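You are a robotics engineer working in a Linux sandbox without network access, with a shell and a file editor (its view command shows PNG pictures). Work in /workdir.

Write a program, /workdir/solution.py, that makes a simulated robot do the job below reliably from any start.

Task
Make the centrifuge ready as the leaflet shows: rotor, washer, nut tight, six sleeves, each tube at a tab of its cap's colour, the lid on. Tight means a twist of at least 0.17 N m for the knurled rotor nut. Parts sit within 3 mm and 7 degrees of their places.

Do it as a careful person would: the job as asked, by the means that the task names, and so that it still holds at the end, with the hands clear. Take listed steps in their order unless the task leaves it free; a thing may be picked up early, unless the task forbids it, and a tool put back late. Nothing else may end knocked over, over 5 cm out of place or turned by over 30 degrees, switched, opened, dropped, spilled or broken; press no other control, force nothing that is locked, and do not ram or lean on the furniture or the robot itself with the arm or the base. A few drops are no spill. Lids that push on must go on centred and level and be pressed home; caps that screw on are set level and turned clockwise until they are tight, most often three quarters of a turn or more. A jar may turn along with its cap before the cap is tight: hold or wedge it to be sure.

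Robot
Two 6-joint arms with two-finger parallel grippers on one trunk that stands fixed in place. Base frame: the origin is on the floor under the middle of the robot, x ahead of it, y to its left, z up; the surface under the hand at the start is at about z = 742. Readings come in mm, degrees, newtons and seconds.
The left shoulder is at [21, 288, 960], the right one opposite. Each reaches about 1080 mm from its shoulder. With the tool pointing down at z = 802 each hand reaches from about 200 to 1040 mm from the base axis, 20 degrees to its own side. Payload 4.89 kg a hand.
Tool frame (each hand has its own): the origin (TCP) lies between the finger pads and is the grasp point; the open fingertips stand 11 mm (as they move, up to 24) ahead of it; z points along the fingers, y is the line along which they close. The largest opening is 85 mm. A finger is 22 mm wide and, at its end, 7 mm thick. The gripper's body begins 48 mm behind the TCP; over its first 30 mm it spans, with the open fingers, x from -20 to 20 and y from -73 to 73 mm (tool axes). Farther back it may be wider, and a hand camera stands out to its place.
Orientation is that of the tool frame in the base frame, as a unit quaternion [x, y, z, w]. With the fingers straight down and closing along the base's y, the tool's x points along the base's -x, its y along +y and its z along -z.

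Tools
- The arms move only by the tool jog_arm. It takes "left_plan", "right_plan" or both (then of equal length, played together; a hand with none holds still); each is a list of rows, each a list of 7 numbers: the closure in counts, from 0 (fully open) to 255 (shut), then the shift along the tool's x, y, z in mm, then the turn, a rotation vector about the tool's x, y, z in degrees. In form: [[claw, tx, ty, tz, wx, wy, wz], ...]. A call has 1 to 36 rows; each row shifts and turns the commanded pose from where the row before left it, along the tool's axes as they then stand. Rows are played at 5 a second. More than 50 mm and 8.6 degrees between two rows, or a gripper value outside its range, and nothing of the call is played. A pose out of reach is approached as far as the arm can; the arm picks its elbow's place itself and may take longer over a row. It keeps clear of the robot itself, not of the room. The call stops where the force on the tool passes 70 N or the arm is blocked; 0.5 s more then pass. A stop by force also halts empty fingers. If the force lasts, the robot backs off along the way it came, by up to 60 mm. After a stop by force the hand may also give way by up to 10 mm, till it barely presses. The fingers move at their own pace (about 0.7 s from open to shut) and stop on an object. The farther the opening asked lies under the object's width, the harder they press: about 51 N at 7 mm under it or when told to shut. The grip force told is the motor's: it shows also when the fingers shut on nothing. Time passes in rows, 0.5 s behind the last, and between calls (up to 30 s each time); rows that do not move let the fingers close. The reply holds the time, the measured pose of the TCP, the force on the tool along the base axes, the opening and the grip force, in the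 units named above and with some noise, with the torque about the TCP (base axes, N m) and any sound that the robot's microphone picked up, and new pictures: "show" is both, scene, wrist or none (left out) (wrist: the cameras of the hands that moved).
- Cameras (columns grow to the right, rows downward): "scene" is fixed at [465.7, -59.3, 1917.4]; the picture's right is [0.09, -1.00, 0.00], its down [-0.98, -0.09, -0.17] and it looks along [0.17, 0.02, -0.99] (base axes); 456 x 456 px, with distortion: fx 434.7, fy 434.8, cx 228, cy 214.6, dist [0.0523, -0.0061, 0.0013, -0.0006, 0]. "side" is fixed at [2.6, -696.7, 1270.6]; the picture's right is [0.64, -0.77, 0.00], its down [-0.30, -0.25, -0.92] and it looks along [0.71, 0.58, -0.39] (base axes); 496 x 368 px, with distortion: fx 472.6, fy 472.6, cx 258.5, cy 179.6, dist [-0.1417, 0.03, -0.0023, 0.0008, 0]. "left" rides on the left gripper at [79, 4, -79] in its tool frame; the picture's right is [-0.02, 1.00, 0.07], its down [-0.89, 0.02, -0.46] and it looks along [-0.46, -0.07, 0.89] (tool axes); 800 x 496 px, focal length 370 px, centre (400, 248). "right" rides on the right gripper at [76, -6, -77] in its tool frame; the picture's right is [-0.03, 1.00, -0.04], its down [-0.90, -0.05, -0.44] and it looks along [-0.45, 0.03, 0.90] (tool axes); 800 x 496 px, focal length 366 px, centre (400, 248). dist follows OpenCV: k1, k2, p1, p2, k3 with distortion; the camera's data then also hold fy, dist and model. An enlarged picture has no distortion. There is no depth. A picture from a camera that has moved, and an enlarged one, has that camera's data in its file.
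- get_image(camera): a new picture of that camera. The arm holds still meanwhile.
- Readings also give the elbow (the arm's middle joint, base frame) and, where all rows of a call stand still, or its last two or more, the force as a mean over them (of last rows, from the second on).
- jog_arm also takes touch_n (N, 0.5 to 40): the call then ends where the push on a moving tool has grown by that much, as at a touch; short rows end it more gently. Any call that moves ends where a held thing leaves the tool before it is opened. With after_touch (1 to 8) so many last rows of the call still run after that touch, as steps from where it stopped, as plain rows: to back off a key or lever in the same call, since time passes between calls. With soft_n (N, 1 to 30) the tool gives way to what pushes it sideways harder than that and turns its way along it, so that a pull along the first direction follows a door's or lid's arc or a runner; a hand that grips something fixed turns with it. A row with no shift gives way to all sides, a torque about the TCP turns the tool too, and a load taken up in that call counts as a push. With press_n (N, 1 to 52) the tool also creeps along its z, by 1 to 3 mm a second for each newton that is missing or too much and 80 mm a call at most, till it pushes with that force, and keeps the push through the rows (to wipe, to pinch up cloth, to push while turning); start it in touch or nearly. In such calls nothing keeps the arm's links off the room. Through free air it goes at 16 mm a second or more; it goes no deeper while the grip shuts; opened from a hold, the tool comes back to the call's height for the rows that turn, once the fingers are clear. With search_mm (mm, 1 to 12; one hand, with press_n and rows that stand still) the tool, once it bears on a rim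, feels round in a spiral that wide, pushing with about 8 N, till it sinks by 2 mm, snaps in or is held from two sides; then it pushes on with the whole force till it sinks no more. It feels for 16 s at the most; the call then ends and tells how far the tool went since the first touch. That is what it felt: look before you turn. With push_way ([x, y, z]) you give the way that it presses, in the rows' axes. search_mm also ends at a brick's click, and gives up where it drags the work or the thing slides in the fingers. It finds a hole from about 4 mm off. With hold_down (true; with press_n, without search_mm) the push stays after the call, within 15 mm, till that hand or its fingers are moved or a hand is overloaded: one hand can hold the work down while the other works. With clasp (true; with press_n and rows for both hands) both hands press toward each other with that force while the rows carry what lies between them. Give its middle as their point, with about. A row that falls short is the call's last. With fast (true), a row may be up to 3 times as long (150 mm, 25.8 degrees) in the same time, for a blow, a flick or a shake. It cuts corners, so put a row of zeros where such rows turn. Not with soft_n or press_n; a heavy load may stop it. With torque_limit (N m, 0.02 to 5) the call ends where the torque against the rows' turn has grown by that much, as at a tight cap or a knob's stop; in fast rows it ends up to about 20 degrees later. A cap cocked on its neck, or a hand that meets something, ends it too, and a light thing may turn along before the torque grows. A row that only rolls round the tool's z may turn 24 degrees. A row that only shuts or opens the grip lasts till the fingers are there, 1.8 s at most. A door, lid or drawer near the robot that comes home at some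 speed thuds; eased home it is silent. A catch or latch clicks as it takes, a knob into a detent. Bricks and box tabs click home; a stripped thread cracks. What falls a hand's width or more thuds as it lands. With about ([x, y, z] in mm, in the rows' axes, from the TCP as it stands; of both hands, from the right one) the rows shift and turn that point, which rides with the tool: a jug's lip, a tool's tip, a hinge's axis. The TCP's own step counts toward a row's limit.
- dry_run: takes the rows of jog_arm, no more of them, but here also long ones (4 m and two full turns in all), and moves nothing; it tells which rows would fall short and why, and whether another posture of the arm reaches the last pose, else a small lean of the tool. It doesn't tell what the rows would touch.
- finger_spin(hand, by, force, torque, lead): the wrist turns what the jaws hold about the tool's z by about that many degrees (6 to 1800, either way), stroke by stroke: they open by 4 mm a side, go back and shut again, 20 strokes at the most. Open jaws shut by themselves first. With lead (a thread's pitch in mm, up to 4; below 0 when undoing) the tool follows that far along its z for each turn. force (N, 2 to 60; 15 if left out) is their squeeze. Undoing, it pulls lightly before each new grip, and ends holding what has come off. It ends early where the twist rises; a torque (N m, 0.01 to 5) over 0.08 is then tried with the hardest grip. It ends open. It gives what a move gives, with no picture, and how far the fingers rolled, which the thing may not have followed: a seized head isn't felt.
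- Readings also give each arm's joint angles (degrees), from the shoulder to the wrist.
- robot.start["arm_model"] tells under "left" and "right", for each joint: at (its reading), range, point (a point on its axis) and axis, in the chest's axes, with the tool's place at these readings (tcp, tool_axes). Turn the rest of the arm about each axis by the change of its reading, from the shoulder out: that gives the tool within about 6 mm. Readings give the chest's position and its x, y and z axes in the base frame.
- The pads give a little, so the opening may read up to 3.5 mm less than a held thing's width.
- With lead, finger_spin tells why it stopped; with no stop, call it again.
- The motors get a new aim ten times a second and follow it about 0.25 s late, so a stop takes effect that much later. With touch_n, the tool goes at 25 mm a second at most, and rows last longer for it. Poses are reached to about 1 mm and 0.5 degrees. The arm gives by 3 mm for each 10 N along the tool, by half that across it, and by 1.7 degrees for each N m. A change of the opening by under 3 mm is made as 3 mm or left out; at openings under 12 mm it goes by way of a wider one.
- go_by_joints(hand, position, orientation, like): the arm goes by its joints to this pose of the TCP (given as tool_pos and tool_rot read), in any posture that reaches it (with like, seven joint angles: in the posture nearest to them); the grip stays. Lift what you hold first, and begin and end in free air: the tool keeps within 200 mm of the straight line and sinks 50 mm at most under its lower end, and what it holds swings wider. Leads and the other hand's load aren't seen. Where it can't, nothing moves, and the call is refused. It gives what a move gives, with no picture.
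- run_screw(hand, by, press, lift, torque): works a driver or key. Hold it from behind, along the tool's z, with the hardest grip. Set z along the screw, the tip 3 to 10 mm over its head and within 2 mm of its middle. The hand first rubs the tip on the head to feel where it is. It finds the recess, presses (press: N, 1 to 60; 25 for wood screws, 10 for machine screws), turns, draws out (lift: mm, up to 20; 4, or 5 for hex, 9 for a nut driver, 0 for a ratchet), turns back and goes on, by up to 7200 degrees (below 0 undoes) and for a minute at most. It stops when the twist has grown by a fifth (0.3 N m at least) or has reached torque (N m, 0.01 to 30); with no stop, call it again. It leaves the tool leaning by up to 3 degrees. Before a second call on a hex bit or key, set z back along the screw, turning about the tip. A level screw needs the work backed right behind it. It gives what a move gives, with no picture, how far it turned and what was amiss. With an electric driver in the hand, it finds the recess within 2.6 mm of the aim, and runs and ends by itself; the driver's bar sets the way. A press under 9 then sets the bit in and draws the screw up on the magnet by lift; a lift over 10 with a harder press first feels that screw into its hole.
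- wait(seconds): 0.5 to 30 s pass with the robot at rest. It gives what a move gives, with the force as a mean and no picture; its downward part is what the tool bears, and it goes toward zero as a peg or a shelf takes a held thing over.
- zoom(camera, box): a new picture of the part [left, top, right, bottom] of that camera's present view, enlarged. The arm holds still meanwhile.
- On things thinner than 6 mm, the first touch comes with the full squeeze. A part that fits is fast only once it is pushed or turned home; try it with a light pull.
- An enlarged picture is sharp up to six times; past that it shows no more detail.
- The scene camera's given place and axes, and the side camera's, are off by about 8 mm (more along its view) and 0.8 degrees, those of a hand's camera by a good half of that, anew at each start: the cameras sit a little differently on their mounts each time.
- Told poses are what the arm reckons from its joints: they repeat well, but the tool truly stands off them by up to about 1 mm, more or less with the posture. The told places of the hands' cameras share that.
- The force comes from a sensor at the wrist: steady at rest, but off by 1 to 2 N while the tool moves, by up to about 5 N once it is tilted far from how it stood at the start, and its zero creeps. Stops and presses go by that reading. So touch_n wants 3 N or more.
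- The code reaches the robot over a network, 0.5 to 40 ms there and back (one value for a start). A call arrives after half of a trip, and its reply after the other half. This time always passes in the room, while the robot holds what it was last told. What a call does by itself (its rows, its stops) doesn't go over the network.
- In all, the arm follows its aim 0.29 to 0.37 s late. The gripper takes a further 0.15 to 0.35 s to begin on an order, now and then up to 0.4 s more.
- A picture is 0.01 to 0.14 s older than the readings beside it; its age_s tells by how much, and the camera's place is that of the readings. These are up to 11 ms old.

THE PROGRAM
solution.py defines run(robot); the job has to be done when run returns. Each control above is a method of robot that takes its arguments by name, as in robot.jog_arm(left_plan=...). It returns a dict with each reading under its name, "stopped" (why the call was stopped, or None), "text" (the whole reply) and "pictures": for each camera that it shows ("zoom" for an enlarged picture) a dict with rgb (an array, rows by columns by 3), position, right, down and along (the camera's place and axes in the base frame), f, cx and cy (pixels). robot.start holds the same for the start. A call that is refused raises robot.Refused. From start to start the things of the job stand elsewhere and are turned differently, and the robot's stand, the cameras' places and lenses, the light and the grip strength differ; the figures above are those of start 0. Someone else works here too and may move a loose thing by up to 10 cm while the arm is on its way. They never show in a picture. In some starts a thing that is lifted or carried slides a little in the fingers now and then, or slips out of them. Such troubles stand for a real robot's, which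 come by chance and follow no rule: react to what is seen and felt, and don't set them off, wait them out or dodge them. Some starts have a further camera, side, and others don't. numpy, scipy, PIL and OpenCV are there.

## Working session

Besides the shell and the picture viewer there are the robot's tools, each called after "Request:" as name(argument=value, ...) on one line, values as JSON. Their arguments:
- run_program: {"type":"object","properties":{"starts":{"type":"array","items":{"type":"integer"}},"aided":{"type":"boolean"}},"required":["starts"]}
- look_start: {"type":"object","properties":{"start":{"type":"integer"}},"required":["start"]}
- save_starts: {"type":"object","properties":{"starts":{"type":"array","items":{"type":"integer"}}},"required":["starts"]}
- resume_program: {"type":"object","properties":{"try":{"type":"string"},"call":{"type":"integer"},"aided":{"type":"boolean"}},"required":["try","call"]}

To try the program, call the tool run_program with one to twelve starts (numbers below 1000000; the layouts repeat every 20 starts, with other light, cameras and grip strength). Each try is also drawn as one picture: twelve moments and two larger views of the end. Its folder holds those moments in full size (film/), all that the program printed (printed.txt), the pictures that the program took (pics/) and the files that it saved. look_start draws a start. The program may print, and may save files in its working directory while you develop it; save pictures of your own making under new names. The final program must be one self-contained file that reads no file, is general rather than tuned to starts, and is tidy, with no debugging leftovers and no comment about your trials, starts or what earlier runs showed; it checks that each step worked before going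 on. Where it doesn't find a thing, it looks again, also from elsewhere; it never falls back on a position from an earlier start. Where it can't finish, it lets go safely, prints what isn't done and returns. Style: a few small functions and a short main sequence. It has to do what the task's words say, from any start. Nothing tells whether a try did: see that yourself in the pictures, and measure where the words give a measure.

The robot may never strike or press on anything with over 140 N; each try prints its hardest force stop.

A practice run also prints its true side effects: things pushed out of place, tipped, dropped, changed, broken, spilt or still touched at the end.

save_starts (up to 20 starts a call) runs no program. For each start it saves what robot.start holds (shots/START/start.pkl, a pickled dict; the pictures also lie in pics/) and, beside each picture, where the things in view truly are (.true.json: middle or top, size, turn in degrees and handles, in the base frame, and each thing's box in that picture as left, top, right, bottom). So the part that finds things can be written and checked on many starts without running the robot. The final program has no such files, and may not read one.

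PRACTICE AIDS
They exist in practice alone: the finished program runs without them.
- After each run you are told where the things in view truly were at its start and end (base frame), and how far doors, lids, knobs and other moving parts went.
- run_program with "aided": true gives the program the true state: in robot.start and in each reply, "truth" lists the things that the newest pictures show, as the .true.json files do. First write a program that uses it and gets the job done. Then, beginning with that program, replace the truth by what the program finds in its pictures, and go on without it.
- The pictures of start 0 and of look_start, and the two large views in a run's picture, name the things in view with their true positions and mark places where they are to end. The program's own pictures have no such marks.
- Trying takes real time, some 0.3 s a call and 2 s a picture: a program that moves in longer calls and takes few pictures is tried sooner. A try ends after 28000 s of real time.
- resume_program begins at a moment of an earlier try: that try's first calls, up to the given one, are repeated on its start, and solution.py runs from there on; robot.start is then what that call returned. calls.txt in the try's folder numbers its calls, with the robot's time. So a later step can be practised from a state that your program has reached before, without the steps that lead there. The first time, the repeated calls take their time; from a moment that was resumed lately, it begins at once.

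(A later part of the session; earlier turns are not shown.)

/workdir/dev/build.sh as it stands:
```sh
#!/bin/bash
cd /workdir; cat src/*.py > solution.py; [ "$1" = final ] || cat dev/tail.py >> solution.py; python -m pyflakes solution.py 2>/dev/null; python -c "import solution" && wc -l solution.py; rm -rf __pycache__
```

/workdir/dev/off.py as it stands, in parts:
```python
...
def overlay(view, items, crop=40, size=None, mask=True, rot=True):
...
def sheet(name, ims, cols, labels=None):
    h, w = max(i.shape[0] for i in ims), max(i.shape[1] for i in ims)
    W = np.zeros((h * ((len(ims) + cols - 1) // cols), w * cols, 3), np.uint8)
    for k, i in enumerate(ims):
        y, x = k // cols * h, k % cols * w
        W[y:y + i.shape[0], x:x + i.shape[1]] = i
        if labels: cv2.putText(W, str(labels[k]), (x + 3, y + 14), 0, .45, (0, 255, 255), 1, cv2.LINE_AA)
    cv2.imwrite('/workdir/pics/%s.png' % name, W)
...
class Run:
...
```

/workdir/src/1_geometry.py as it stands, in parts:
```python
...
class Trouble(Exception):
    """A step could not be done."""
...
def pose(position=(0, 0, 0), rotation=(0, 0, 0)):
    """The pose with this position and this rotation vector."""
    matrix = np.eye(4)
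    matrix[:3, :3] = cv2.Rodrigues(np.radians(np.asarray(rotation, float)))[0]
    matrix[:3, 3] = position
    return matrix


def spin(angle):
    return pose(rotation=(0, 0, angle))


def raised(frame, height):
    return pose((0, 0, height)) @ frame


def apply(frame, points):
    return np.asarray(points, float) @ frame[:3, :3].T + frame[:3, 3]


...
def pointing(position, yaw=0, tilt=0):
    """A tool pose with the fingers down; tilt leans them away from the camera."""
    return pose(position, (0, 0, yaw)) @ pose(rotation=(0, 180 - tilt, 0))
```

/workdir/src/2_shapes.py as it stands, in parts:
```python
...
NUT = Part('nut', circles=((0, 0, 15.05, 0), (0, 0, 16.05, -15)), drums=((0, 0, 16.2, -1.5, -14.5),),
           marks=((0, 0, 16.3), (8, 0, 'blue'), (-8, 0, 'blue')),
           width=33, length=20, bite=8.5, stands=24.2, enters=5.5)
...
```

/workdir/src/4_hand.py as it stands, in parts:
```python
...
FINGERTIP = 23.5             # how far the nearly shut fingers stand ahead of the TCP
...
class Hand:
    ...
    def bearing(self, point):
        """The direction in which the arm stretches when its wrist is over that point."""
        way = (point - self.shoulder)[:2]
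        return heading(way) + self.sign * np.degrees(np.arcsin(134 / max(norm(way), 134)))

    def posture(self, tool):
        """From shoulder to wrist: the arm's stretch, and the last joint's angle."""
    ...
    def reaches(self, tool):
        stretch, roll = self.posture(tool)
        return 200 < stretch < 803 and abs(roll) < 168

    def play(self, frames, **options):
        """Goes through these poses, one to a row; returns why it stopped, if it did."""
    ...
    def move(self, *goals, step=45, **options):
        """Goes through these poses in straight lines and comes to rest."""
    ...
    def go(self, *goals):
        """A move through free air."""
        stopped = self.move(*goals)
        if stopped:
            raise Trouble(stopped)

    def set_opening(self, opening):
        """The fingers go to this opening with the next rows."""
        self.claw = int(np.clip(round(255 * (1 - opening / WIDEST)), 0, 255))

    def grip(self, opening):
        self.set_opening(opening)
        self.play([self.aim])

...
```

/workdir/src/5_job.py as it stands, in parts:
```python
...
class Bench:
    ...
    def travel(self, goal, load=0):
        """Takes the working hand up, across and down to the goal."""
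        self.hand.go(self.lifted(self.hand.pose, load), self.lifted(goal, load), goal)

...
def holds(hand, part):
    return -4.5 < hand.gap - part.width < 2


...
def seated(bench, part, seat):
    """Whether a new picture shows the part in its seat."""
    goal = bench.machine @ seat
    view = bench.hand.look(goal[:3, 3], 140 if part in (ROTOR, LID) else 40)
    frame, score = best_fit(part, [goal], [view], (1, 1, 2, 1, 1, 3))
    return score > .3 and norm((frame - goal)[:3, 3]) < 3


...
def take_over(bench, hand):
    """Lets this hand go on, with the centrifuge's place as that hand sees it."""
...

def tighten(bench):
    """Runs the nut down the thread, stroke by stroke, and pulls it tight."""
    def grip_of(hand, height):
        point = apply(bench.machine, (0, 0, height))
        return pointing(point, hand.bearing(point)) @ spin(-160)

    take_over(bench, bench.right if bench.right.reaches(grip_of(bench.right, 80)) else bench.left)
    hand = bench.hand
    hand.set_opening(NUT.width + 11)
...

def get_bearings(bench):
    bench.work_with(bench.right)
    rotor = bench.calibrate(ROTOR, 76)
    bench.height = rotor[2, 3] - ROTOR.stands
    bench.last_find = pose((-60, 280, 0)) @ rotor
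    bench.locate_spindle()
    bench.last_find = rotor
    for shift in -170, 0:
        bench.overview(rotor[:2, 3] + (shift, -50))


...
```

```bash
cd /workdir && grep -n -i -B3 -A8 "torque grew" runs/005_start0/printed.txt | cut -c1-300 | head -50; awk '/^tighten/,0' runs/010_start23/printed.txt | cut -c1-260 | grep -E "torque" ; cat dev/off.py | head -90
```

```text
34-   TEXT ["right joints allow a turn about the tool's z of: [0.0, -340.0]"]
35-123.9 back | pos [772.2, -44.8, 907.3] rot [1.701e+02 1.000e-01 0.000e+00] F [-0.6, 0.2, -0.4] T [-0.02, -0.07, -0.01] gap 43.9 gf 0.0 stop None {}
36-126.0 grip 255 | pos [772.3, -44.9, 907.8] rot [1.701e+02 1.000e-01 0.000e+00] F [-0.3, 0.3, -0.2] T [-0.11, -0.06, -0.02] gap 32.0 gf 51.0 stop None {}
37:128.8 turn | pos [772.0, -44.6, 906.2] rot [-51.2  -0.   -0.3] F [-0.7, 0.3, -0.2] T [0.07, -0.08, -0.05] gap 31.3 gf 50.8 stop stopped in row 12 (right hand): the torque grew by the amount asked; the commanded pose is now the measured one {'stopped in row 12 (right hand)': 'the torque grew by th
38:   TEXT ["right joints allow a turn about the tool's z of: [100.0, -240.0]", 'stopped in row 12 (right hand): the torque grew by the amount asked; the commanded pose is now the measured one']
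39-143.2 spin | pos [772.2, -44.9, 906.1] rot [-72.3  -0.2  -0.3] F [-0.6, 0.1, -0.2] T [-0.02, -0.08, -0.01] gap 46.8 gf 0.1 stop the twist at the wrist rose to the torque asked for {'fingers rolled': 8.0, 'strokes': 2}
40-   TEXT ['fingers rolled: 8.0', 'strokes: 2', 'stopped: the twist at the wrist rose to the torque asked for']
41-168.8076877593994
42-145.0 move [772.2 -44.9 956.1] | pos [772.1, -44.8, 956.4] rot [-72.3  -0.3  -0.4] F [-0.2, -0.4, 0.0] T [0.04, -0.04, -0.02] gap 0.0 gf 40.5 stop None {}
43-147.7 move [772.4 -45.  973.5] | pos [772.3, -44.5, 973.4] rot [ 0.2  0.1 -0.1] F [-0.1, -0.2, 0.0] T [0.02, -0.03, 0.0] gap 0.0 gf 40.9 stop None {}
44-150.0 move [ 656.  -331.   963.6] | pos [655.0, -331.3, 962.7] rot [-0.3 -0.1  0.3] F [0.3, -0.3, -0.1] T [0.05, 0.07, 0.0] gap 33.8 gf 0.0 stop None {}
45-151.0 move [ 656.  -331.   883.6] | pos [655.8, -331.5, 883.1] rot [ 0.3  0.2 -0.3] F [-1.0, -0.7, 0.4] T [0.1, -0.15, 0.0] gap 33.8 gf 0.0 stop None {}
46-152.2 move [ 656.  -331.   823.1] | pos [656.4, -330.2, 823.4] rot [-0.2  0.2  0.2] F [-0.6, -1.0, 0.7] T [0.15, -0.1, 0.01] gap 33.8 gf 0.0 stop None {}
    #85 139s l 15 {'torque_limit': 0.12} [796.  132.4 923.5] l[-0.1  0.2] y-170.4 F[-0.8, 0.1, -0.7] T[-0.01, -0.04, -0.04] gap 31.9 j7 -158.9 ['stopped in row 15 (left hand): the torque grew by the amount asked; the commanded pose is now the measured one']
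    #86 180s l 0 {'hand': 'left', 'by': 360, 'force': 40, 'torque': 0.28, 'lead': 1.25} [796.  132.8 922.6] l[-0.6  0.8] y9.8 F[0.1, -0.1, -0.6] T[0.03, 0.01, -0.02] gap 47.7 j7 21.1 ['fingers rolled: 360.0', 'strokes: 4']
    #87 215s l 0 {'hand': 'left', 'by': 360, 'force': 40, 'torque': 0.28, 'lead': 1.25} [795.4 132.4 921.2] l[-0.4  0.9] y9.3 F[-0.2, -0.4, 0.0] T[0.07, -0.04, -0.02] gap 47.7 j7 20.7 ['fingers rolled: 360.0', 'strokes: 4']
    #88 249s l 0 {'hand': 'left', 'by': 360, 'force': 40, 'torque': 0.28, 'lead': 1.25} [795.5 132.7 920. ] l[-0.8  1.3] y9.3 F[0.0, -0.2, -0.9] T[0.04, 0.01, -0.03] gap 47.7 j7 20.5 ['fingers rolled: 360.0', 'strokes: 4']
    #89 283s l 0 {'hand': 'left', 'by': 360, 'force': 40, 'torque': 0.28, 'lead': 1.25} [795.2 132.5 918.8] l[-0.8  1.3] y9.6 F[-0.2, 0.4, -0.4] T[-0.04, -0.03, -0.01] gap 47.7 j7 20.8 ['fingers rolled: 360.0', 'strokes: 4']
import sys, glob, json, pickle, time, os
import numpy as np, cv2
np.set_printoptions(precision=2, suppress=True, linewidth=200)
exec(''.join(open(f).read() for f in sorted(glob.glob('/workdir/src/*.py'))))
class H:
    def __init__(s): s.mount = np.eye(4)
def quatpose(p, q):
    T = np.eye(4); T[:3, :3] = Rotation.from_quat(q).as_matrix(); T[:3, 3] = p; return T
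def mk(pic, read, side, h):
    h.pose = quatpose(read[side + '_tool_pos'], read[side + '_tool_rot']); h.gap = read[side + '_finger_gap']
    return View(pic, h)
def old(name, h, side='right'):
    d = pickle.load(open('/workdir/runs/' + name + '.pkl', 'rb')); d['rgb'] = cv2.imread('/workdir/runs/' + name + '.png')[..., ::-1].copy()
    return mk(d, d['read'], side, h)
def shot(s):
    d = pickle.load(open(f'/workdir/shots/{s}/start.pkl', 'rb')); T = {}
    for f in glob.glob(f'/workdir/shots/{s}/pics/*.true.json'):
        for t in json.load(open(f))['things']: T[(t['name'], tuple(t['centre']))] = t
    return {k: mk(d['pictures'][k], d, k, H()) for k in ('left', 'right')}, list(T.values())
def show(T): return '%s lean %s yaw %.1f' % (T[:3, 3], np.degrees(T[:2, 2]).round(1), heading(T[:, 0]))
def overlay(view, items, crop=40, size=None, mask=True, rot=True):
    im = view.rgb[..., ::-1].copy()
    if mask: im[view.free == 0] = (im[view.free == 0] * .7 + (60, 0, 60)).clip(0, 255)
    px = [view.outline(s, T)[1] for s, T in items]
    lo, hi = np.zeros(2, int), np.array(im.shape[1::-1])
    if crop and len(px) and len(np.concatenate(px)):
        a = np.concatenate(px); lo = np.maximum(a.min(0) - crop, 0).astype(int); hi = np.minimum(a.max(0) + crop, hi).astype(int)
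    im = im[lo[1]:hi[1], lo[0]:hi[0]]
    k = 1 if size is None else min(size[0] / im.shape[1], size[1] / im.shape[0])
    im = cv2.resize(im, None, fx=k, fy=k, interpolation=cv2.INTER_CUBIC if k > 1 else cv2.INTER_AREA)
    for p in px:
        for u, v in (p - lo + .5) * k - .5: cv2.circle(im, (int(round(u * 16)), int(round(v * 16))), 16, (0, 255, 0), -1, cv2.LINE_AA, 4)
    return im[::-1, ::-1].copy() if rot else im
def sheet(name, ims, cols, labels=None):
    h, w = max(i.shape[0] for i in ims), max(i.shape[1] for i in ims)
    W = np.zeros((h * ((len(ims) + cols - 1) // cols), w * cols, 3), np.uint8)
    for k, i in enumerate(ims):
        y, x = k // cols * h, k % cols * w
        W[y:y + i.shape[0], x:x + i.shape[1]] = i
        if labels: cv2.putText(W, str(labels[k]), (x + 3, y + 14), 0, .45, (0, 255, 255), 1, cv2.LINE_AA)
    cv2.imwrite('/workdir/pics/%s.png' % name, W)
def tune(make, p0, groups, doubt, reach=1., sig=.5, it=6):
    """groups: list of (guess pose, views). Fits shape parameters together with the poses."""
    p0 = np.array(p0, float) + .013; p = p0.copy(); X = np.zeros((len(groups), 6)); doubt = np.array(doubt, float)
    def raw(sh, eye):
        keep = Shape.hides; Shape.hides = lambda s, P, e: np.zeros(len(P), bool)
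        P = sh.outline(eye)[0]; Shape.hides = keep; return P
    for k in range(it):
        A, b, w = [], [], []
        sh = make(*p)
        for gi, (G, views) in enumerate(groups):
            T = lambda x: G @ pose(*np.split(x * doubt, 2)); F = T(X[gi])
            for v in views:
                P, px, n = v.outline(sh, F)
                if not len(P): continue
                eye = apply(inv(F), v.camera[:3, 3]); R0 = raw(sh, eye)
                idx = np.argmin(norm(P[:, None] - R0[None], axis=2), 1)
                sc = v.f / norm(eye); width = max(2, reach * sc * (1 if k < 2 else .5))
                q, tr = v.snap(px, n, width)
                m = lambda F_, P_: ((v.project(apply(F_, P_)) - q) * n).sum(1)
                m0 = m(F, P); J = np.zeros((len(P), len(p) + X.size))
                for j in range(len(p)): J[:, j] = (m(F, raw(make(*(p + 1e-5 * np.eye(len(p))[j])), eye)[idx]) - m0) / 1e-5
                for j in range(6): J[:, len(p) + 6 * gi + j] = (m(T(X[gi] + .01 * np.eye(6)[j]), P) - m0) / .01
                A.append(J); b.append(m0); w.append(tr / (.7 + .1 * sc) ** 2 / (1 + (m0 / width / .6) ** 2) ** 2)
        A, b, w = np.concatenate(A), np.concatenate(b), np.concatenate(w)
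        pr = np.r_[np.full(len(p), .1), np.ones(X.size)]; x0 = np.r_[p - p0, X.ravel()]
        Hs = A.T * w @ A + np.diag(pr); d = -np.linalg.solve(Hs, A.T * w @ b + pr * x0)
        p += d[:len(p)]; X += d[len(p):].reshape(X.shape)
    print('params', p, '+-', np.sqrt(np.diag(inv(Hs)))[:len(p)])
    return p, [G @ pose(*np.split(x * doubt, 2)) for (G, _), x in zip(groups, X)]
def held(v, d): return v.tool @ pose((0, 0, d), (0, 180, 0))
class Run:
    def __init__(s, name):
        s.dir = glob.glob('/workdir/runs/%s*' % name)[0]; s.meta = {m['n']: m for m in pickle.load(open(s.dir + '/views.pkl', 'rb')) if m['n']}
        s.h = {}
        for m in s.meta.values(): s.h.setdefault(m['side'], H()).mount = m['mount']
        files = sorted(glob.glob(s.dir + '/pics/*.png'), key=lambda f: int(os.path.basename(f).split('_')[0]))
        s.files = dict(zip(sorted(s.meta), files[-len(s.meta):]))
    def __call__(s, n):
        m = s.meta[n]; h = s.h[m['side']]; h.pose, h.gap = m['tool'], m['gap']
        return View(dict(m['pic'], rgb=cv2.imread(s.files[n])[..., ::-1].copy()), h)
```

```bash
cd /workdir && python - <<'E'
s=open('src/5_job.py').read()
a=s.index("def tighten(bench):"); b=s.index("def get_bearings")
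s=s[:a]+'''def stroke(hand, start, angles, limit):
    """Turns the nut clockwise and lets go; tells whether the twist reached the limit."""
    hand.grip(0)
    if not holds(hand, NUT):
        raise Trouble('the nut is not on the spindle')
    stopped = hand.play([start @ pose((0, 0, PITCH * a / 360), (0, 0, a)) for a in angles],
                        torque_limit=limit)
    hand.grip(NUT.width + 11)
    return 'torque grew' in (stopped or '')


def tighten(bench):
    """Runs the nut down the thread in quick strokes and pulls it tight in a slow one."""
    def grip_of(hand, height):
        point = apply(bench.machine, (0, 0, height))
        return pointing(point, hand.bearing(point)) @ spin(-160)

    take_over(bench, bench.right if bench.right.reaches(grip_of(bench.right, 80)) else bench.left)
    hand, snug = bench.hand, False
    hand.set_opening(NUT.width + 11)
    start = grip_of(hand, NUT_LOOSE + FINGERTIP - 14)
    bench.travel(raised(start, 20), 20)
    hand.move(start, step=5, touch_n=8)
    for _ in range(24):
        if snug and stroke(hand, start, SLOW_STROKE, TIGHT_TWIST):
            break
        snug = not snug and stroke(hand, start, QUICK_STROKE, TIGHT_TWIST / 2)
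        turned = hand.posture(hand.aim)[1] - hand.posture(start)[1]
        start = raised(start, -PITCH * turned / 360)
        hand.play([start @ spin(a) for a in np.linspace(turned, 0, int(turned / 22) + 2)])
    else:
        raise Trouble('the nut does not come tight')
    hand.go(raised(hand.pose, 60))
    if not seated(bench, NUT, pose((0, 0, NUT_TIGHT))):
        raise Trouble('the nut has not come down on the washer')


NUT_LOOSE, NUT_TIGHT, PITCH, TIGHT_TWIST = 14.5, 7.2, 1.25, .3
QUICK_STROKE = np.cumsum([3, 9, 16] + [22] * 12 + [16, 9, 3])
SLOW_STROKE = np.arange(0, 50, 2)


'''+s[b:]
open('src/5_job.py','w').write(s)
E
dev/build.sh
```

```text
973 solution.py
```

Request:
run_program(starts=[20,23])

```text
start 20: the program ran to its end; ended at 232 s after 124 calls; force stops 0; side effects: spin sleeve1 was dropped, not set down; picture: runs/011_start20/film.png
truly, at the start (base frame, mm): benchtop centrifuge middle [765.0, -45.0, 818.0], turned -78.0 degrees; six-armed rotor middle [783.0, -300.0, 761.0], turned -116.0 degrees; rotor washer middle [832.0, -430.0, 757.0], turned -93.0 degrees; tube sleeve middle [657.0, -244.0, 780.0], turned 109.0 degrees; red-capped sample tube middle [608.0, -287.0, 790.0], turned 178.0 degrees; tube sleeve middle [656.0, -287.0, 780.0], turned -67.0 degrees; yellow-capped sample tube middle [606.0, -373.0, 790.0], turned 133.0 degrees; tube sleeve middle [656.0, -330.0, 780.0], turned 2.0 degrees; purple-capped sample tube middle [608.0, -244.0, 790.0], turned 155.0 degrees; tube sleeve middle [655.0, -373.0, 780.0], turned -45.0 degrees; red-capped sample tube middle [605.0, -459.0, 790.0], turned 36.0 degrees; tube sleeve middle [655.0, -416.0, 780.0], turned 173.0 degrees; yellow-capped sample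 tube middle [607.0, -330.0, 790.0], turned 33.0 degrees; tube sleeve middle [654.0, -459.0, 780.0], turned 73.0 degrees; purple-capped sample tube middle [606.0, -416.0, 790.0], turned -85.0 degrees; domed centrifuge lid middle [708.0, 308.0, 784.0], turned -90.0 degrees
truly, at the end (base frame, mm): benchtop centrifuge middle [765.0, -45.0, 818.0], turned -78.0 degrees; six-armed rotor middle [772.0, -44.0, 861.0], turned 102.0 degrees; rotor washer middle [772.0, -44.0, 878.0], turned -64.0 degrees; tube sleeve middle [657.0, -244.0, 780.0], turned 109.0 degrees; red-capped sample tube middle [608.0, -287.0, 790.0], turned 178.0 degrees; tube sleeve middle [657.0, -287.0, 780.0], turned -50.0 degrees; yellow-capped sample tube middle [606.0, -373.0, 790.0], turned 133.0 degrees; tube sleeve middle [761.0, 4.0, 838.0], turned 14.0 degrees; purple-capped sample tube middle [608.0, -244.0, 790.0], turned 155.0 degrees; tube sleeve middle [655.0, -373.0, 780.0], turned -45.0 degrees; red-capped sample tube middle [605.0, -459.0, 790.0], turned 36.0 degrees; tube sleeve middle [655.0, -416.0, 780.0], turned 173.0 degrees; yellow-capped sample tube middle [607.0, -330.0, 790.0], turned 33.0 degrees; tube sleeve middle [654.0, -459.0, 780.0], turned 73.0 degrees; purple-capped sample tube middle [606.0, -416.0, 790.0], turned -85.0 degrees; domed centrifuge lid middle [708.0, 308.0, 784.0], turned -90.0 degrees
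 (v108, v109)) -> ([762.5   7.  937.2] l[-1.3  0.1] y11.0, 0.74)
    #110 213s r 2  [762.1   5.9 950.1] l[0.8 0. ] y56.1 F[0.1, -0.1, 0.8] T[0.04, 0.02, -0.01] gap 25.2 j7 -34.3 
  best_fit(centrifuge, (v111)) -> ([771.7 -42.8 894.1] l[0. 0.] y101.1, 0.80)
  best_fit(sleeve, (v111, v112)) -> ([761.8   6.5 937.9] l[-0.1  0.1] y11.1, 0.76)
    #113 214s r 2  [763.1   5.3 941.1] l[0.8 0. ] y56.1 F[-0.9, 0.1, 0.8] T[0.0, -0.12, 0.01] gap 25.2 j7 -34.4 
  line_up(sleeve) -> [-0.5  0.5 12.2] l[0.4 0.8] y-135.0
    #114 218s r 16 {'touch_n': 5} [762.9   5.7 883.7] l[0.6 0.1] y56.1 F[-0.4, -0.3, 3.5] T[0.03, -0.14, 0.0] gap 25.2 j7 -34.3 
  lower(sleeve) -> True
    #115 219s r 1  [762.3   5.2 882.5] l[0.6 0.1] y56.1 F[-0.2, 0.0, 0.6] T[0.01, -0.02, 0.01] gap 34.3 j7 -34.4 
    #116 221s r 3  [762.1   5.4 941.4] l[0.6 0.1] y56.1 F[-0.3, -0.1, 0.4] T[0.02, -0.05, -0.02] gap 34.3 j7 -34.4 
  best_fit(sleeve, (v117)) -> ([761.9   5.3 871.8] l[-0.2 -0.2] y101.1, 0.80)
  seated(sleeve) -> True
put_in(sleeve, [ 25.   43.3 -22. ] l[0. 0.] y0.0) ... #117 221s
  choose_grip(sleeve, [ 657.3 -286.1  813.6] l[-0.1 -0.2] y0.0) -> [-0. -0. 12.] l[0. 0.] y-135.0
    #118 224s r 11  [ 655.8 -286.2  869.7] l[ 0.2 -0.3] y45.0 F[-0.4, 0.3, 0.4] T[-0.02, -0.05, 0.01] gap 34.3 j7 -45.2 
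  sightings(sleeve, v119) -> ([ 656.9 -286.2  814.3] l[-0.   0.1] y-0.0)
  choose_grip(sleeve, [ 656.9 -286.2  814.3] l[-0.   0.1] y-0.0) -> [-0. -0. 12.] l[0. 0.] y-135.0
    #120 225s r 3  [ 657.7 -286.1  840.9] l[-0.1 -0. ] y45.0 F[-0.4, 0.0, 0.8] T[0.0, -0.02, -0.01] gap 34.3 j7 -45.1 
    #121 227s r 4 {'touch_n': 10} [ 657.7 -286.2  826.6] l[-0.1 -0. ] y45.0 F[-0.3, 0.3, 1.0] T[-0.03, -0.05, -0.01] gap 34.3 j7 -45.1 
    #122 228s r 1  [ 657.7 -286.1  826.7] l[0.2 0.3] y45.1 F[-0.5, 0.2, 1.2] T[-0.02, -0.04, 0.0] gap 24.7 j7 -44.9 
  pick(sleeve) -> [ 0.5  0.6 12.4] l[0.3 0. ] y-134.9
    #123 230s r 13  [ 658.4 -281.8  998.7] l[0.2 0.4] y45.1 F[-0.2, 0.4, 0.6] T[-0.04, -0.02, -0.02] gap 0.0 j7 -44.5 ['stopped in row 5 (right hand): the held thing left the tool; the commanded pose is now the measured one']
Stopped: stopped in row 5 (right hand): the held thing left the tool; the commanded pose is now the measured one. Not done: sleeve, sleeve, sleeve, sleeve, sleeve, red tube, yellow tube, purple tube, red tube, yellow tube, purple tube, lid
    #124 232s r 9  [ 429.5 -519.3 1072.5] l[-0.  -0.1] y-0.0 F[-0.1, -0.1, 0.6] T[0.04, -0.02, -0.02] gap 0.0 j7 -35.7 
END calls 124 sim 232 real 300 cpu 8

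start 23: the program ran to its end; ended at 534 s after 331 calls; force stops 0; side effects: spin lid is still touched; picture: runs/011_start23/film.png
truly, at the start (base frame, mm): benchtop centrifuge middle [789.0, 131.0, 824.0], turned -81.0 degrees; six-armed rotor middle [842.0, -160.0, 767.0], turned 159.0 degrees; rotor washer middle [883.0, -273.0, 762.0], turned 89.0 degrees; tube sleeve middle [709.0, -91.0, 786.0], turned 11.0 degrees; red-capped sample tube middle [657.0, -131.0, 796.0], turned 150.0 degrees; tube sleeve middle [706.0, -134.0, 786.0], turned 4.0 degrees; yellow-capped sample tube middle [655.0, -174.0, 796.0], turned 111.0 degrees; tube sleeve middle [704.0, -177.0, 786.0], turned 11.0 degrees; purple-capped sample tube middle [649.0, -303.0, 796.0], turned 19.0 degrees; tube sleeve middle [702.0, -220.0, 786.0], turned -58.0 degrees; red-capped sample tube middle [660.0, -88.0, 796.0], turned -71.0 degrees; tube sleeve middle [700.0, -263.0, 786.0], turned 74.0 degrees; yellow-capped sample tube middle [651.0, -260.0, 796.0], turned 106.0 degrees; tube sleeve middle [698.0, -306.0, 786.0], turned -106.0 degrees; purple-capped sample tube middle [653.0, -217.0, 796.0], turned -109.0 degrees; domed centrifuge lid middle [691.0, 437.0, 790.0], turned -64.0 degrees
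truly, at the end (base frame, mm): benchtop centrifuge middle [729.0, 197.0, 824.0], turned -80.0 degrees; six-armed rotor middle [735.0, 199.0, 867.0], turned 100.0 degrees; rotor washer middle [735.0, 199.0, 884.0], turned 130.0 degrees; tube sleeve middle [696.0, 167.0, 844.0], turned -10.0 degrees; red-capped sample tube middle [727.0, 249.0, 864.0], turned 175.0 degrees; tube sleeve middle [773.0, 232.0, 844.0], turned 15.0 degrees; yellow-capped sample tube middle [687.0, 217.0, 864.0], turned 133.0 degrees; tube sleeve middle [688.0, 216.0, 844.0], turned -11.0 degrees; purple-capped sample tube middle [773.0, 232.0, 864.0], turned 44.0 degrees; tube sleeve middle [726.0, 249.0, 844.0], turned -120.0 degrees; red-capped sample tube middle [743.0, 150.0, 864.0], turned -61.0 degrees; tube sleeve middle [782.0, 182.0, 844.0], turned 82.0 degrees; yellow-capped sample tube middle [781.0, 183.0, 864.0], turned 128.0 degrees; tube sleeve middle [744.0, 150.0, 844.0], turned -6.0 degrees; purple-capped sample tube middle [696.0, 167.0, 864.0], turned -154.0 degrees; domed centrifuge lid middle [437.0, 519.0, 1024.0], turned -79.0 degrees
980.7] l[0.3 0.2] y-20.3, 0.41)
    #319 521s l 2  [793.  130.8 980.9] l[-0.6 -0.3] y-5.5 F[-10.2, -1.8, 4.8] T[-0.01, 0.02, -0.09] gap 33.6 j7 6.4 
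  line_up(lid) -> [-0.4  0.6  6.1] l[-0.5  0.1] y-165.0
    #320 522s l 6 {'touch_n': 12} [793.2 130.2 979.7] l[-0.3 -0.4] y-5.3 F[-4.6, -1.8, -0.1] T[0.02, 0.11, -0.03] gap 33.6 j7 6.6 ["stopped in row 4 (left hand): the force on the tool changed by as much as was asked; the commanded pose now lies on the row's line, as far along as the tool got"]
  lower(lid) -> False
    #321 524s l 4  [797.8 133.3 985.5] l[-0.6  0. ] y-5.3 F[-0.8, 0.9, -4.2] T[-0.11, -0.08, -0.04] gap 33.6 j7 6.2 
  best_fit(centrifuge, (v322)) -> ([796.2 132.6 899.7] l[0. 0.] y99.6, 0.52)
  best_fit(lid, (v322)) -> ([798.  134.7 979.3] l[-0.2  0.4] y-20.3, 0.34)
    #323 525s l 2  [796.3 131.4 986.9] l[-0.6  0. ] y-5.3 F[-1.0, 0.9, -3.7] T[-0.12, -0.11, -0.06] gap 33.6 j7 6.3 
  best_fit(centrifuge, (v324)) -> ([796.2 132.5 899.5] l[0. 0.] y99.6, 0.54)
  best_fit(lid, (v324)) -> ([796.4 133.2 980.1] l[-1.   0.7] y-20.3, 0.42)
    #325 526s l 2  [795.9 130.  981. ] l[-0. -1.] y-5.3 F[-2.2, -2.1, 1.2] T[0.2, -0.08, -0.01] gap 33.6 j7 6.8 
  line_up(lid) -> [0.2 1.8 6.8] l[0.5 0.7] y-165.0
    #326 527s l 6 {'touch_n': 12} [795.5 129.3 979.7] l[ 0.2 -0.5] y-5.4 F[-3.3, -1.4, -0.2] T[-0.06, -0.09, -0.04] gap 33.6 j7 6.6 ["stopped in row 4 (left hand): the force on the tool changed by as much as was asked; the commanded pose now lies on the row's line, as far along as the tool got"]
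  lower(lid) -> False
    #327 529s l 4  [796.5 132.1 986.3] l[ 0.8 -0.5] y-5.4 F[-0.4, 0.0, -3.3] T[0.0, -0.04, -0.03] gap 33.6 j7 6.3 
  best_fit(centrifuge, (v328)) -> ([796.1 132.5 899.8] l[0. 0.] y99.6, 0.52)
  best_fit(lid, (v328)) -> ([796.4 133.8 979.1] l[ 0.6 -0.1] y-20.4, 0.43)
    #329 530s l 2  [796.3 130.3 979.9] l[ 0.2 -0.6] y-5.6 F[-2.2, -0.2, -1.5] T[-0.12, 0.06, 0.11] gap 33.6 j7 6.3 
  line_up(lid) -> [0.2 1.6 7.2] l[0.2 0.4] y-165.0
    #330 531s l 5 {'touch_n': 12} [795.9 130.  979. ] l[-0.  -0.6] y-5.8 F[-0.4, 0.2, -2.9] T[-0.09, -0.04, -0.01] gap 33.2 j7 6.1 ["stopped in row 4 (left hand): the force on the tool changed by as much as was asked; the commanded pose now lies on the row's line, as far along as the tool got"]
  lower(lid) -> False
Stopped: the lid does not go in. Not done: lid
    #331 534s l 14  [ 429.9  519.5 1080. ] l[0.2 0.1] y-0.2 F[-0.2, 0.3, -3.3] T[-0.02, 0.01, -0.05] gap 33.2 j7 -35.7 
END calls 331 sim 534 real 770 cpu 32
```

View /workdir/runs/011_start23/film.png

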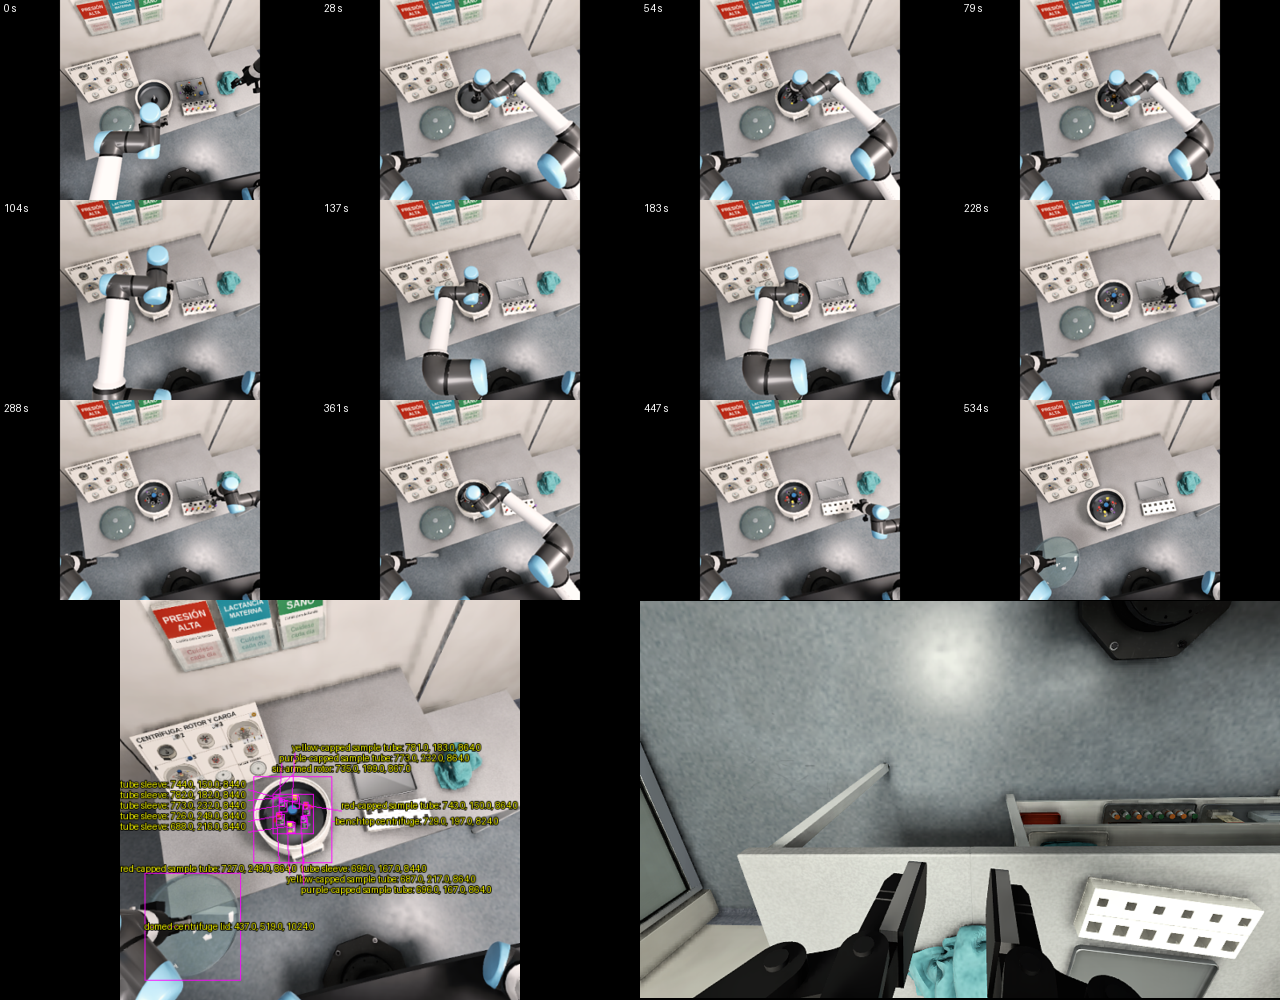

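```bash
cd /workdir && awk '/^tighten/,/^put_in/' runs/011_start20/printed.txt | cut -c1-200 | tail -13; awk '/^tighten/,/^put_in/' runs/011_start23/printed.txt | cut -c1-200 | grep -E "torque_l"; grep -E "^  (lower|seated|pick)" runs/011_start23/printed.txt | awk '{printf "%s ", $0} /seated/{print ""}' | cut -c1-200; awk '/^put_in\(lid/,0' runs/011_start23/printed.txt | cut -c1-200 | head -24
```

```text
    #92 181s r 16  [772.7 -42.2 911.4] l[ 0.1 -0.3] y178.2 F[-0.3, -0.1, 0.5] T[0.03, -0.05, -0.01] gap 44.4 j7 -159.9 
    #93 183s r 1  [772.7 -43.6 911.5] l[ 0.1 -0.2] y178.3 F[-0.6, -3.3, 1.2] T[-0.11, -0.03, -0.01] gap 31.7 j7 -160.0 
    #94 186s r 18 {'torque_limit': 0.15} [771.6 -42.2 910.8] l[ 0. -0.] y-64.8 F[-1.7, 0.9, 0.7] T[0.18, 0.01, -0.11] gap 31.7 j7 83.3 ['stopped in row 15 (right hand): the torque grew by the amount a
    #95 188s r 1  [772.3 -42.8 910.8] l[-0.  0.] y-63.0 F[-0.3, -0.7, 0.9] T[0.08, -0.04, -0.01] gap 43.9 j7 81.3 
    #96 191s r 12  [771.6 -43.2 910.7] l[ 0. -0.] y178.3 F[-0.8, -0.7, 0.6] T[0.09, -0.1, -0.01] gap 43.9 j7 -160.0 
    #97 192s r 1  [771.6 -43.4 910.8] l[0.  0.1] y178.4 F[-1.0, -1.5, 1.5] T[0.02, -0.13, -0.01] gap 31.2 j7 -160.0 
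    #98 196s r 25 {'torque_limit': 0.3} [771.6 -43.3 910.8] l[0. 0.] y162.2 F[-0.8, -1.1, 0.8] T[0.04, -0.09, 0.11] gap 31.2 j7 -143.9 ['stopped in row 12 (right hand): the torque grew by the amount a
    #99 197s r 1  [771.6 -43.3 910.8] l[0. 0.] y162.2 F[0.0, -0.4, 0.5] T[0.06, -0.01, -0.01] gap 43.9 j7 -143.9 
    #100 198s r 3  [771.6 -43.4 971. ] l[0. 0.] y162.2 F[0.0, -0.4, 0.2] T[0.07, 0.0, -0.01] gap 43.9 j7 -143.9 
  best_fit(nut, (v101)) -> ([771.9 -43.4 901.6] l[-0.5  0. ] y101.0, 0.79)
  seated(nut) -> True
take_over() ... #101 198s
put_in(sleeve, [ 50.   0. -22.] l[0. 0.] y0.0) ... #101 198s
    #85 137s l 18 {'torque_limit': 0.15} [796.3 132.5 922. ] l[ 0.  -0.1] y-171.6 F[0.5, -0.9, -1.0] T[0.07, 0.06, 0.0] gap 31.9 j7 -160.0 
    #89 149s l 18 {'torque_limit': 0.15} [796.1 132.3 921.1] l[-0.3  0.6] y-171.7 F[-0.9, -0.1, -0.2] T[-0.35, -0.26, -0.04] gap 31.3 j7 -160.2 
    #93 161s l 18 {'torque_limit': 0.15} [796.2 132.3 919.9] l[ 0. -0.] y-171.7 F[0.2, 0.1, -0.8] T[-0.02, 0.06, 0.01] gap 31.5 j7 -160.1 
    #97 172s l 18 {'torque_limit': 0.15} [795.6 132.3 919. ] l[-0.2  0.2] y-171.6 F[-0.1, 1.7, -0.4] T[-0.61, 0.03, -0.02] gap 31.9 j7 -160.1 
    #101 183s l 18 {'torque_limit': 0.15} [795.7 132.  917.9] l[ 0.1 -0.2] y-171.6 F[-0.4, 0.2, -0.2] T[-0.01, -0.03, 0.0] gap 31.5 j7 -160.0 
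    #105 194s l 18 {'torque_limit': 0.15} [795.9 132.2 916.5] l[ 0.1 -0.1] y-171.5 F[0.4, -0.6, -0.6] T[0.16, 0.02, -0.02] gap 31.5 j7 -159.8 
    #109 204s l 18 {'torque_limit': 0.15} [795.4 132.2 915.7] l[-0.2 -0. ] y-88.1 F[-0.8, -0.1, -1.3] T[-0.12, 0.01, -0.12] gap 30.9 j7 -76.4 ['stopped in row 15 (left hand): the torque grew by the am
    #113 214s l 25 {'torque_limit': 0.3} [795.7 131.9 915.6] l[0.2 0.2] y133.2 F[0.5, -0.3, -0.1] T[-0.04, 0.07, -0.27] gap 31.3 j7 144.7 ['stopped in row 10 (left hand): the torque grew by the amount
  pick(rotor) -> [ 0.4 -0.1 10.2] l[-11.9   0.1] y119.3   lower(rotor) -> True   seated(rotor) -> True 
  pick(washer) -> [ 2.2 -0.4 17.5] l[-12.   0.] y0.2   lower(washer) -> True   seated(washer) -> True 
  pick(nut) -> [ 1.3  0.5 16.7] l[-12.    0.2] y-134.2   lower(nut) -> True   seated(nut) -> True 
  seated(nut) -> True 
  pick(sleeve) -> [ 1.5  0.8 15.2] l[-19.7   0.1] y-89.8   lower(sleeve) -> True   seated(sleeve) -> True 
  pick(sleeve) -> [ 1.1  0.2 13.3] l[-8.1  0. ] y-134.9   lower(sleeve) -> True   seated(sleeve) -> True 
  pick(sleeve) -> [ 0.3  0.3 13.4] l[-4.1 -0.1] y-134.6   lower(sleeve) -> True   seated(sleeve) -> True 
  pick(sleeve) -> [ 0.  -0.5 13.5] l[-8.1 -0.3] y134.6   lower(sleeve) -> True   seated(sleeve) -> True 
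  pick(sleeve) -> [ 1.4  0.1 14.3] l[-19.6   0.1] y179.8   lower(sleeve) -> True   seated(sleeve) -> True 
  pick(sleeve) -> [ 1.8 -0.1 14. ] l[-23.2  -0.2] y-163.5   lower(sleeve) -> True   seated(sleeve) -> True 
  pick(red tube) -> [ 0.8  0.3 11.9] l[-19.7  -0.3] y-179.9   lower(red tube) -> True   seated(red tube) -> True 
  pick(yellow tube) -> [ 0.  -0.1 10.6] l[-11.9  -0.3] y180.0   lower(yellow tube) -> True   seated(yellow tube) -> True 
  pick(purple tube) -> [-0.3  0.1  8.3] l[-3.8 -0.1] y-119.9   lower(purple tube) -> True   seated(purple tube) -> True 
  pick(red tube) -> [-0.1  0.1 10.7] l[-11.9  -0.1] y-164.5   lower(red tube) -> True   seated(red tube) -> True 
  pick(yellow tube) -> [ 0.3  0.1 11.3] l[-19.5   0. ] y179.9   lower(yellow tube) -> True   seated(yellow tube) -> True 
  pick(purple tube) -> [ 1.7  0.3 11.9] l[-26.8   0. ] y-179.9   lower(purple tube) -> True   seated(purple tube) -> True 
  pick(lid) -> None   pick(lid) -> [-0.   0.5  5.5] l[-0.1  0.1] y-165.0   lower(lid) -> False   lower(lid) -> False   lower(lid) -> False 
put_in(lid, [ 0.  0. 59.] l[0. 0.] y0.0) ... #287 470s
  choose_grip(lid, [ 857.9 -187.1  824.6] l[1.  2.3] y0.1) -> [-3.9  3.9  7.8] l[ 21.5 -21.5] y135.0
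    #288 474s l 11  [ 854.1 -183.1  876.8] l[-20.5  23.3] y-43.4 F[-0.4, 0.5, -0.7] T[-0.07, -0.05, -0.02] gap 44.1 j7 -14.4 
  sightings(lid, v289) -> ()
  sightings(lid, v290) -> ()
  pick(lid) -> None
    #291 475s l 1  [ 854.1 -183.   876.7] l[-20.5  23.3] y-43.4 F[-0.6, 0.5, -0.9] T[-0.08, -0.08, -0.01] gap 44.1 j7 -14.4 
    #292 477s l 8  [ 703.1  -82.  1062.4] l[-0.1  0.3] y-28.2 F[-0.2, -0.1, -1.1] T[0.01, -0.03, -0.05] gap 44.1 j7 0.2 
    #294 481s l 8  [ 821.8  112.  1058.3] l[-3.9  1.1] y-12.9 F[-1.1, -0.2, -1.2] T[0.02, -0.18, -0.02] gap 44.1 j7 -0.2 
    #296 483s l 5  [ 700.   109.6 1061.8] l[-0.3 -0.2] y-14.7 F[0.4, -0.2, -0.3] T[0.01, 0.06, -0.01] gap 44.1 j7 0.4 
  sightings(washer, v297) -> ([975.6 104.3 765. ] l[0.1 0. ] y0.0)
    #298 487s l 8  [ 526.1  -77.2 1061.6] l[-0.1 -0.2] y-35.3 F[0.3, 0.0, -1.2] T[0.01, 0.05, -0.04] gap 44.1 j7 0.2 
    #300 490s l 7  [ 517.6 -258.  1058.4] l[-2.7  2.8] y-46.4 F[-1.4, 0.7, -1.2] T[-0.11, -0.21, -0.03] gap 44.1 j7 0.1 
    #302 494s l 11  [ 521.7  112.7 1061.8] l[-0.1  0.4] y-19.5 F[-0.1, 0.4, -1.1] T[-0.07, 0.01, -0.02] gap 44.1 j7 0.1 
    #304 497s l 8  [ 370.1  -72.5 1062.3] l[ 0.1 -0. ] y-44.3 F[0.2, 0.5, -1.0] T[-0.08, 0.06, -0.04] gap 44.1 j7 0.2 
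  sightings(sleeve, v305) -> ([662.1 -78.2 821.3] l[-0.1 -0.2] y0.0)
    #306 500s l 7  [ 375.3 -266.9 1062. ] l[ 0.1 -0.3] y-55.2 F[-0.2, 0.1, -0.7] T[0.0, -0.01, -0.02] gap 44.1 j7 -0.1 
    #308 506s l 19  [ 839.3  326.7 1060.5] l[0.2 0. ] y2.7 F[-0.4, 0.3, -1.2] T[-0.05, -0.04, -0.04] gap 44.1 j7 -0.2 
  sightings(lid, v309) -> ([699.7 441.6 846.9] l[2.7 0.2] y-0.2)
  choose_grip(lid, [699.7 441.6 846.9] l[2.7 0.2] y-0.2) -> [-0.  -0.   5.5] l[0. 0.] y-165.0
    #310 510s l 7  [699.9 441.1 897.5] l[2.4 0.1] y15.3 F[0.0, -0.2, -0.9] T[0.02, 0.0, -0.01] gap 44.1 j7 1.5 
  sightings(lid, v311) -> ([687.9 437.4 840.8] l[-0.3 -2.9] y-0.2)
  choose_grip(lid, [687.9 437.4 840.8] l[-0.3 -2.9] y-0.2) -> [-0.  -0.   5.5] l[0. 0.] y-165.0
    #312 512s l 5  [688.  436.7 890.7] l[-0.6 -2.6] y14.8 F[-0.6, 0.0, -0.9] T[0.02, -0.09, -0.02] gap 44.1 j7 2.0 
```

```bash
cd /workdir && awk '/^put_in\(lid/,0' runs/011_start23/printed.txt | cut -c1-200 | sed -n 25,42p; python - <<'E'
exec(open('dev/off.py').read())
R=Run('011_start23')
print([n for n in R.meta if n>300])
ims=[overlay(R(n),[],crop=0,mask=False) for n in (309,311,313,318)]
sheet('a',ims,2,[309,311,313,318])
E
```

```text
  sightings(lid, v313) -> ([685.4 435.1 840.3] l[-1.4 -3.8] y-0.2)
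  choose_grip(lid, [685.4 435.1 840.3] l[-1.4 -3.8] y-0.2) -> [-0.  -0.   5.5] l[0. 0.] y-165.0
    #314 513s l 3  [685.2 433.4 867.1] l[-1.5 -3.9] y14.8 F[-0.1, -0.2, -0.8] T[0.04, -0.04, -0.02] gap 44.1 j7 2.6 
    #315 515s l 6 {'touch_n': 10} [685.5 434.4 845.7] l[-1.5 -3.9] y14.8 F[-0.4, 0.1, -0.7] T[-0.01, -0.03, -0.05] gap 44.1 j7 2.5 
    #316 516s l 1  [685.4 434.3 845.8] l[-1.5 -3.9] y14.8 F[-0.6, -0.6, 0.9] T[0.24, 0.16, 0.03] gap 33.6 j7 2.5 
  pick(lid) -> [-0.   0.5  5.5] l[-0.1  0.1] y-165.0
    #317 520s l 14  [796.8 131.5 986.8] l[-0.2  0.1] y-5.3 F[-2.4, -0.5, -2.0] T[-0.06, 0.01, -0.09] gap 33.6 j7 6.3 
  best_fit(centrifuge, (v318)) -> ([796.  132.2 899.6] l[0. 0.] y99.6, 0.56)
  best_fit(lid, (v318)) -> ([797.2 132.1 980.7] l[0.3 0.2] y-20.3, 0.41)
    #319 521s l 2  [793.  130.8 980.9] l[-0.6 -0.3] y-5.5 F[-10.2, -1.8, 4.8] T[-0.01, 0.02, -0.09] gap 33.6 j7 6.4 
  line_up(lid) -> [-0.4  0.6  6.1] l[-0.5  0.1] y-165.0
    #320 522s l 6 {'touch_n': 12} [793.2 130.2 979.7] l[-0.3 -0.4] y-5.3 F[-4.6, -1.8, -0.1] T[0.02, 0.11, -0.03] gap 33.6 j7 6.6 ["stopped in row 4 (left hand): the force on the tool changed by as mu
  lower(lid) -> False
    #321 524s l 4  [797.8 133.3 985.5] l[-0.6  0. ] y-5.3 F[-0.8, 0.9, -4.2] T[-0.11, -0.08, -0.04] gap 33.6 j7 6.2 
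  best_fit(centrifuge, (v322)) -> ([796.2 132.6 899.7] l[0. 0.] y99.6, 0.52)
  best_fit(lid, (v322)) -> ([798.  134.7 979.3] l[-0.2  0.4] y-20.3, 0.34)
    #323 525s l 2  [796.3 131.4 986.9] l[-0.6  0. ] y-5.3 F[-1.0, 0.9, -3.7] T[-0.12, -0.11, -0.06] gap 33.6 j7 6.3 
  best_fit(centrifuge, (v324)) -> ([796.2 132.5 899.5] l[0. 0.] y99.6, 0.54)
[301, 303, 305, 307, 309, 311, 313, 318, 322, 324, 328]
```

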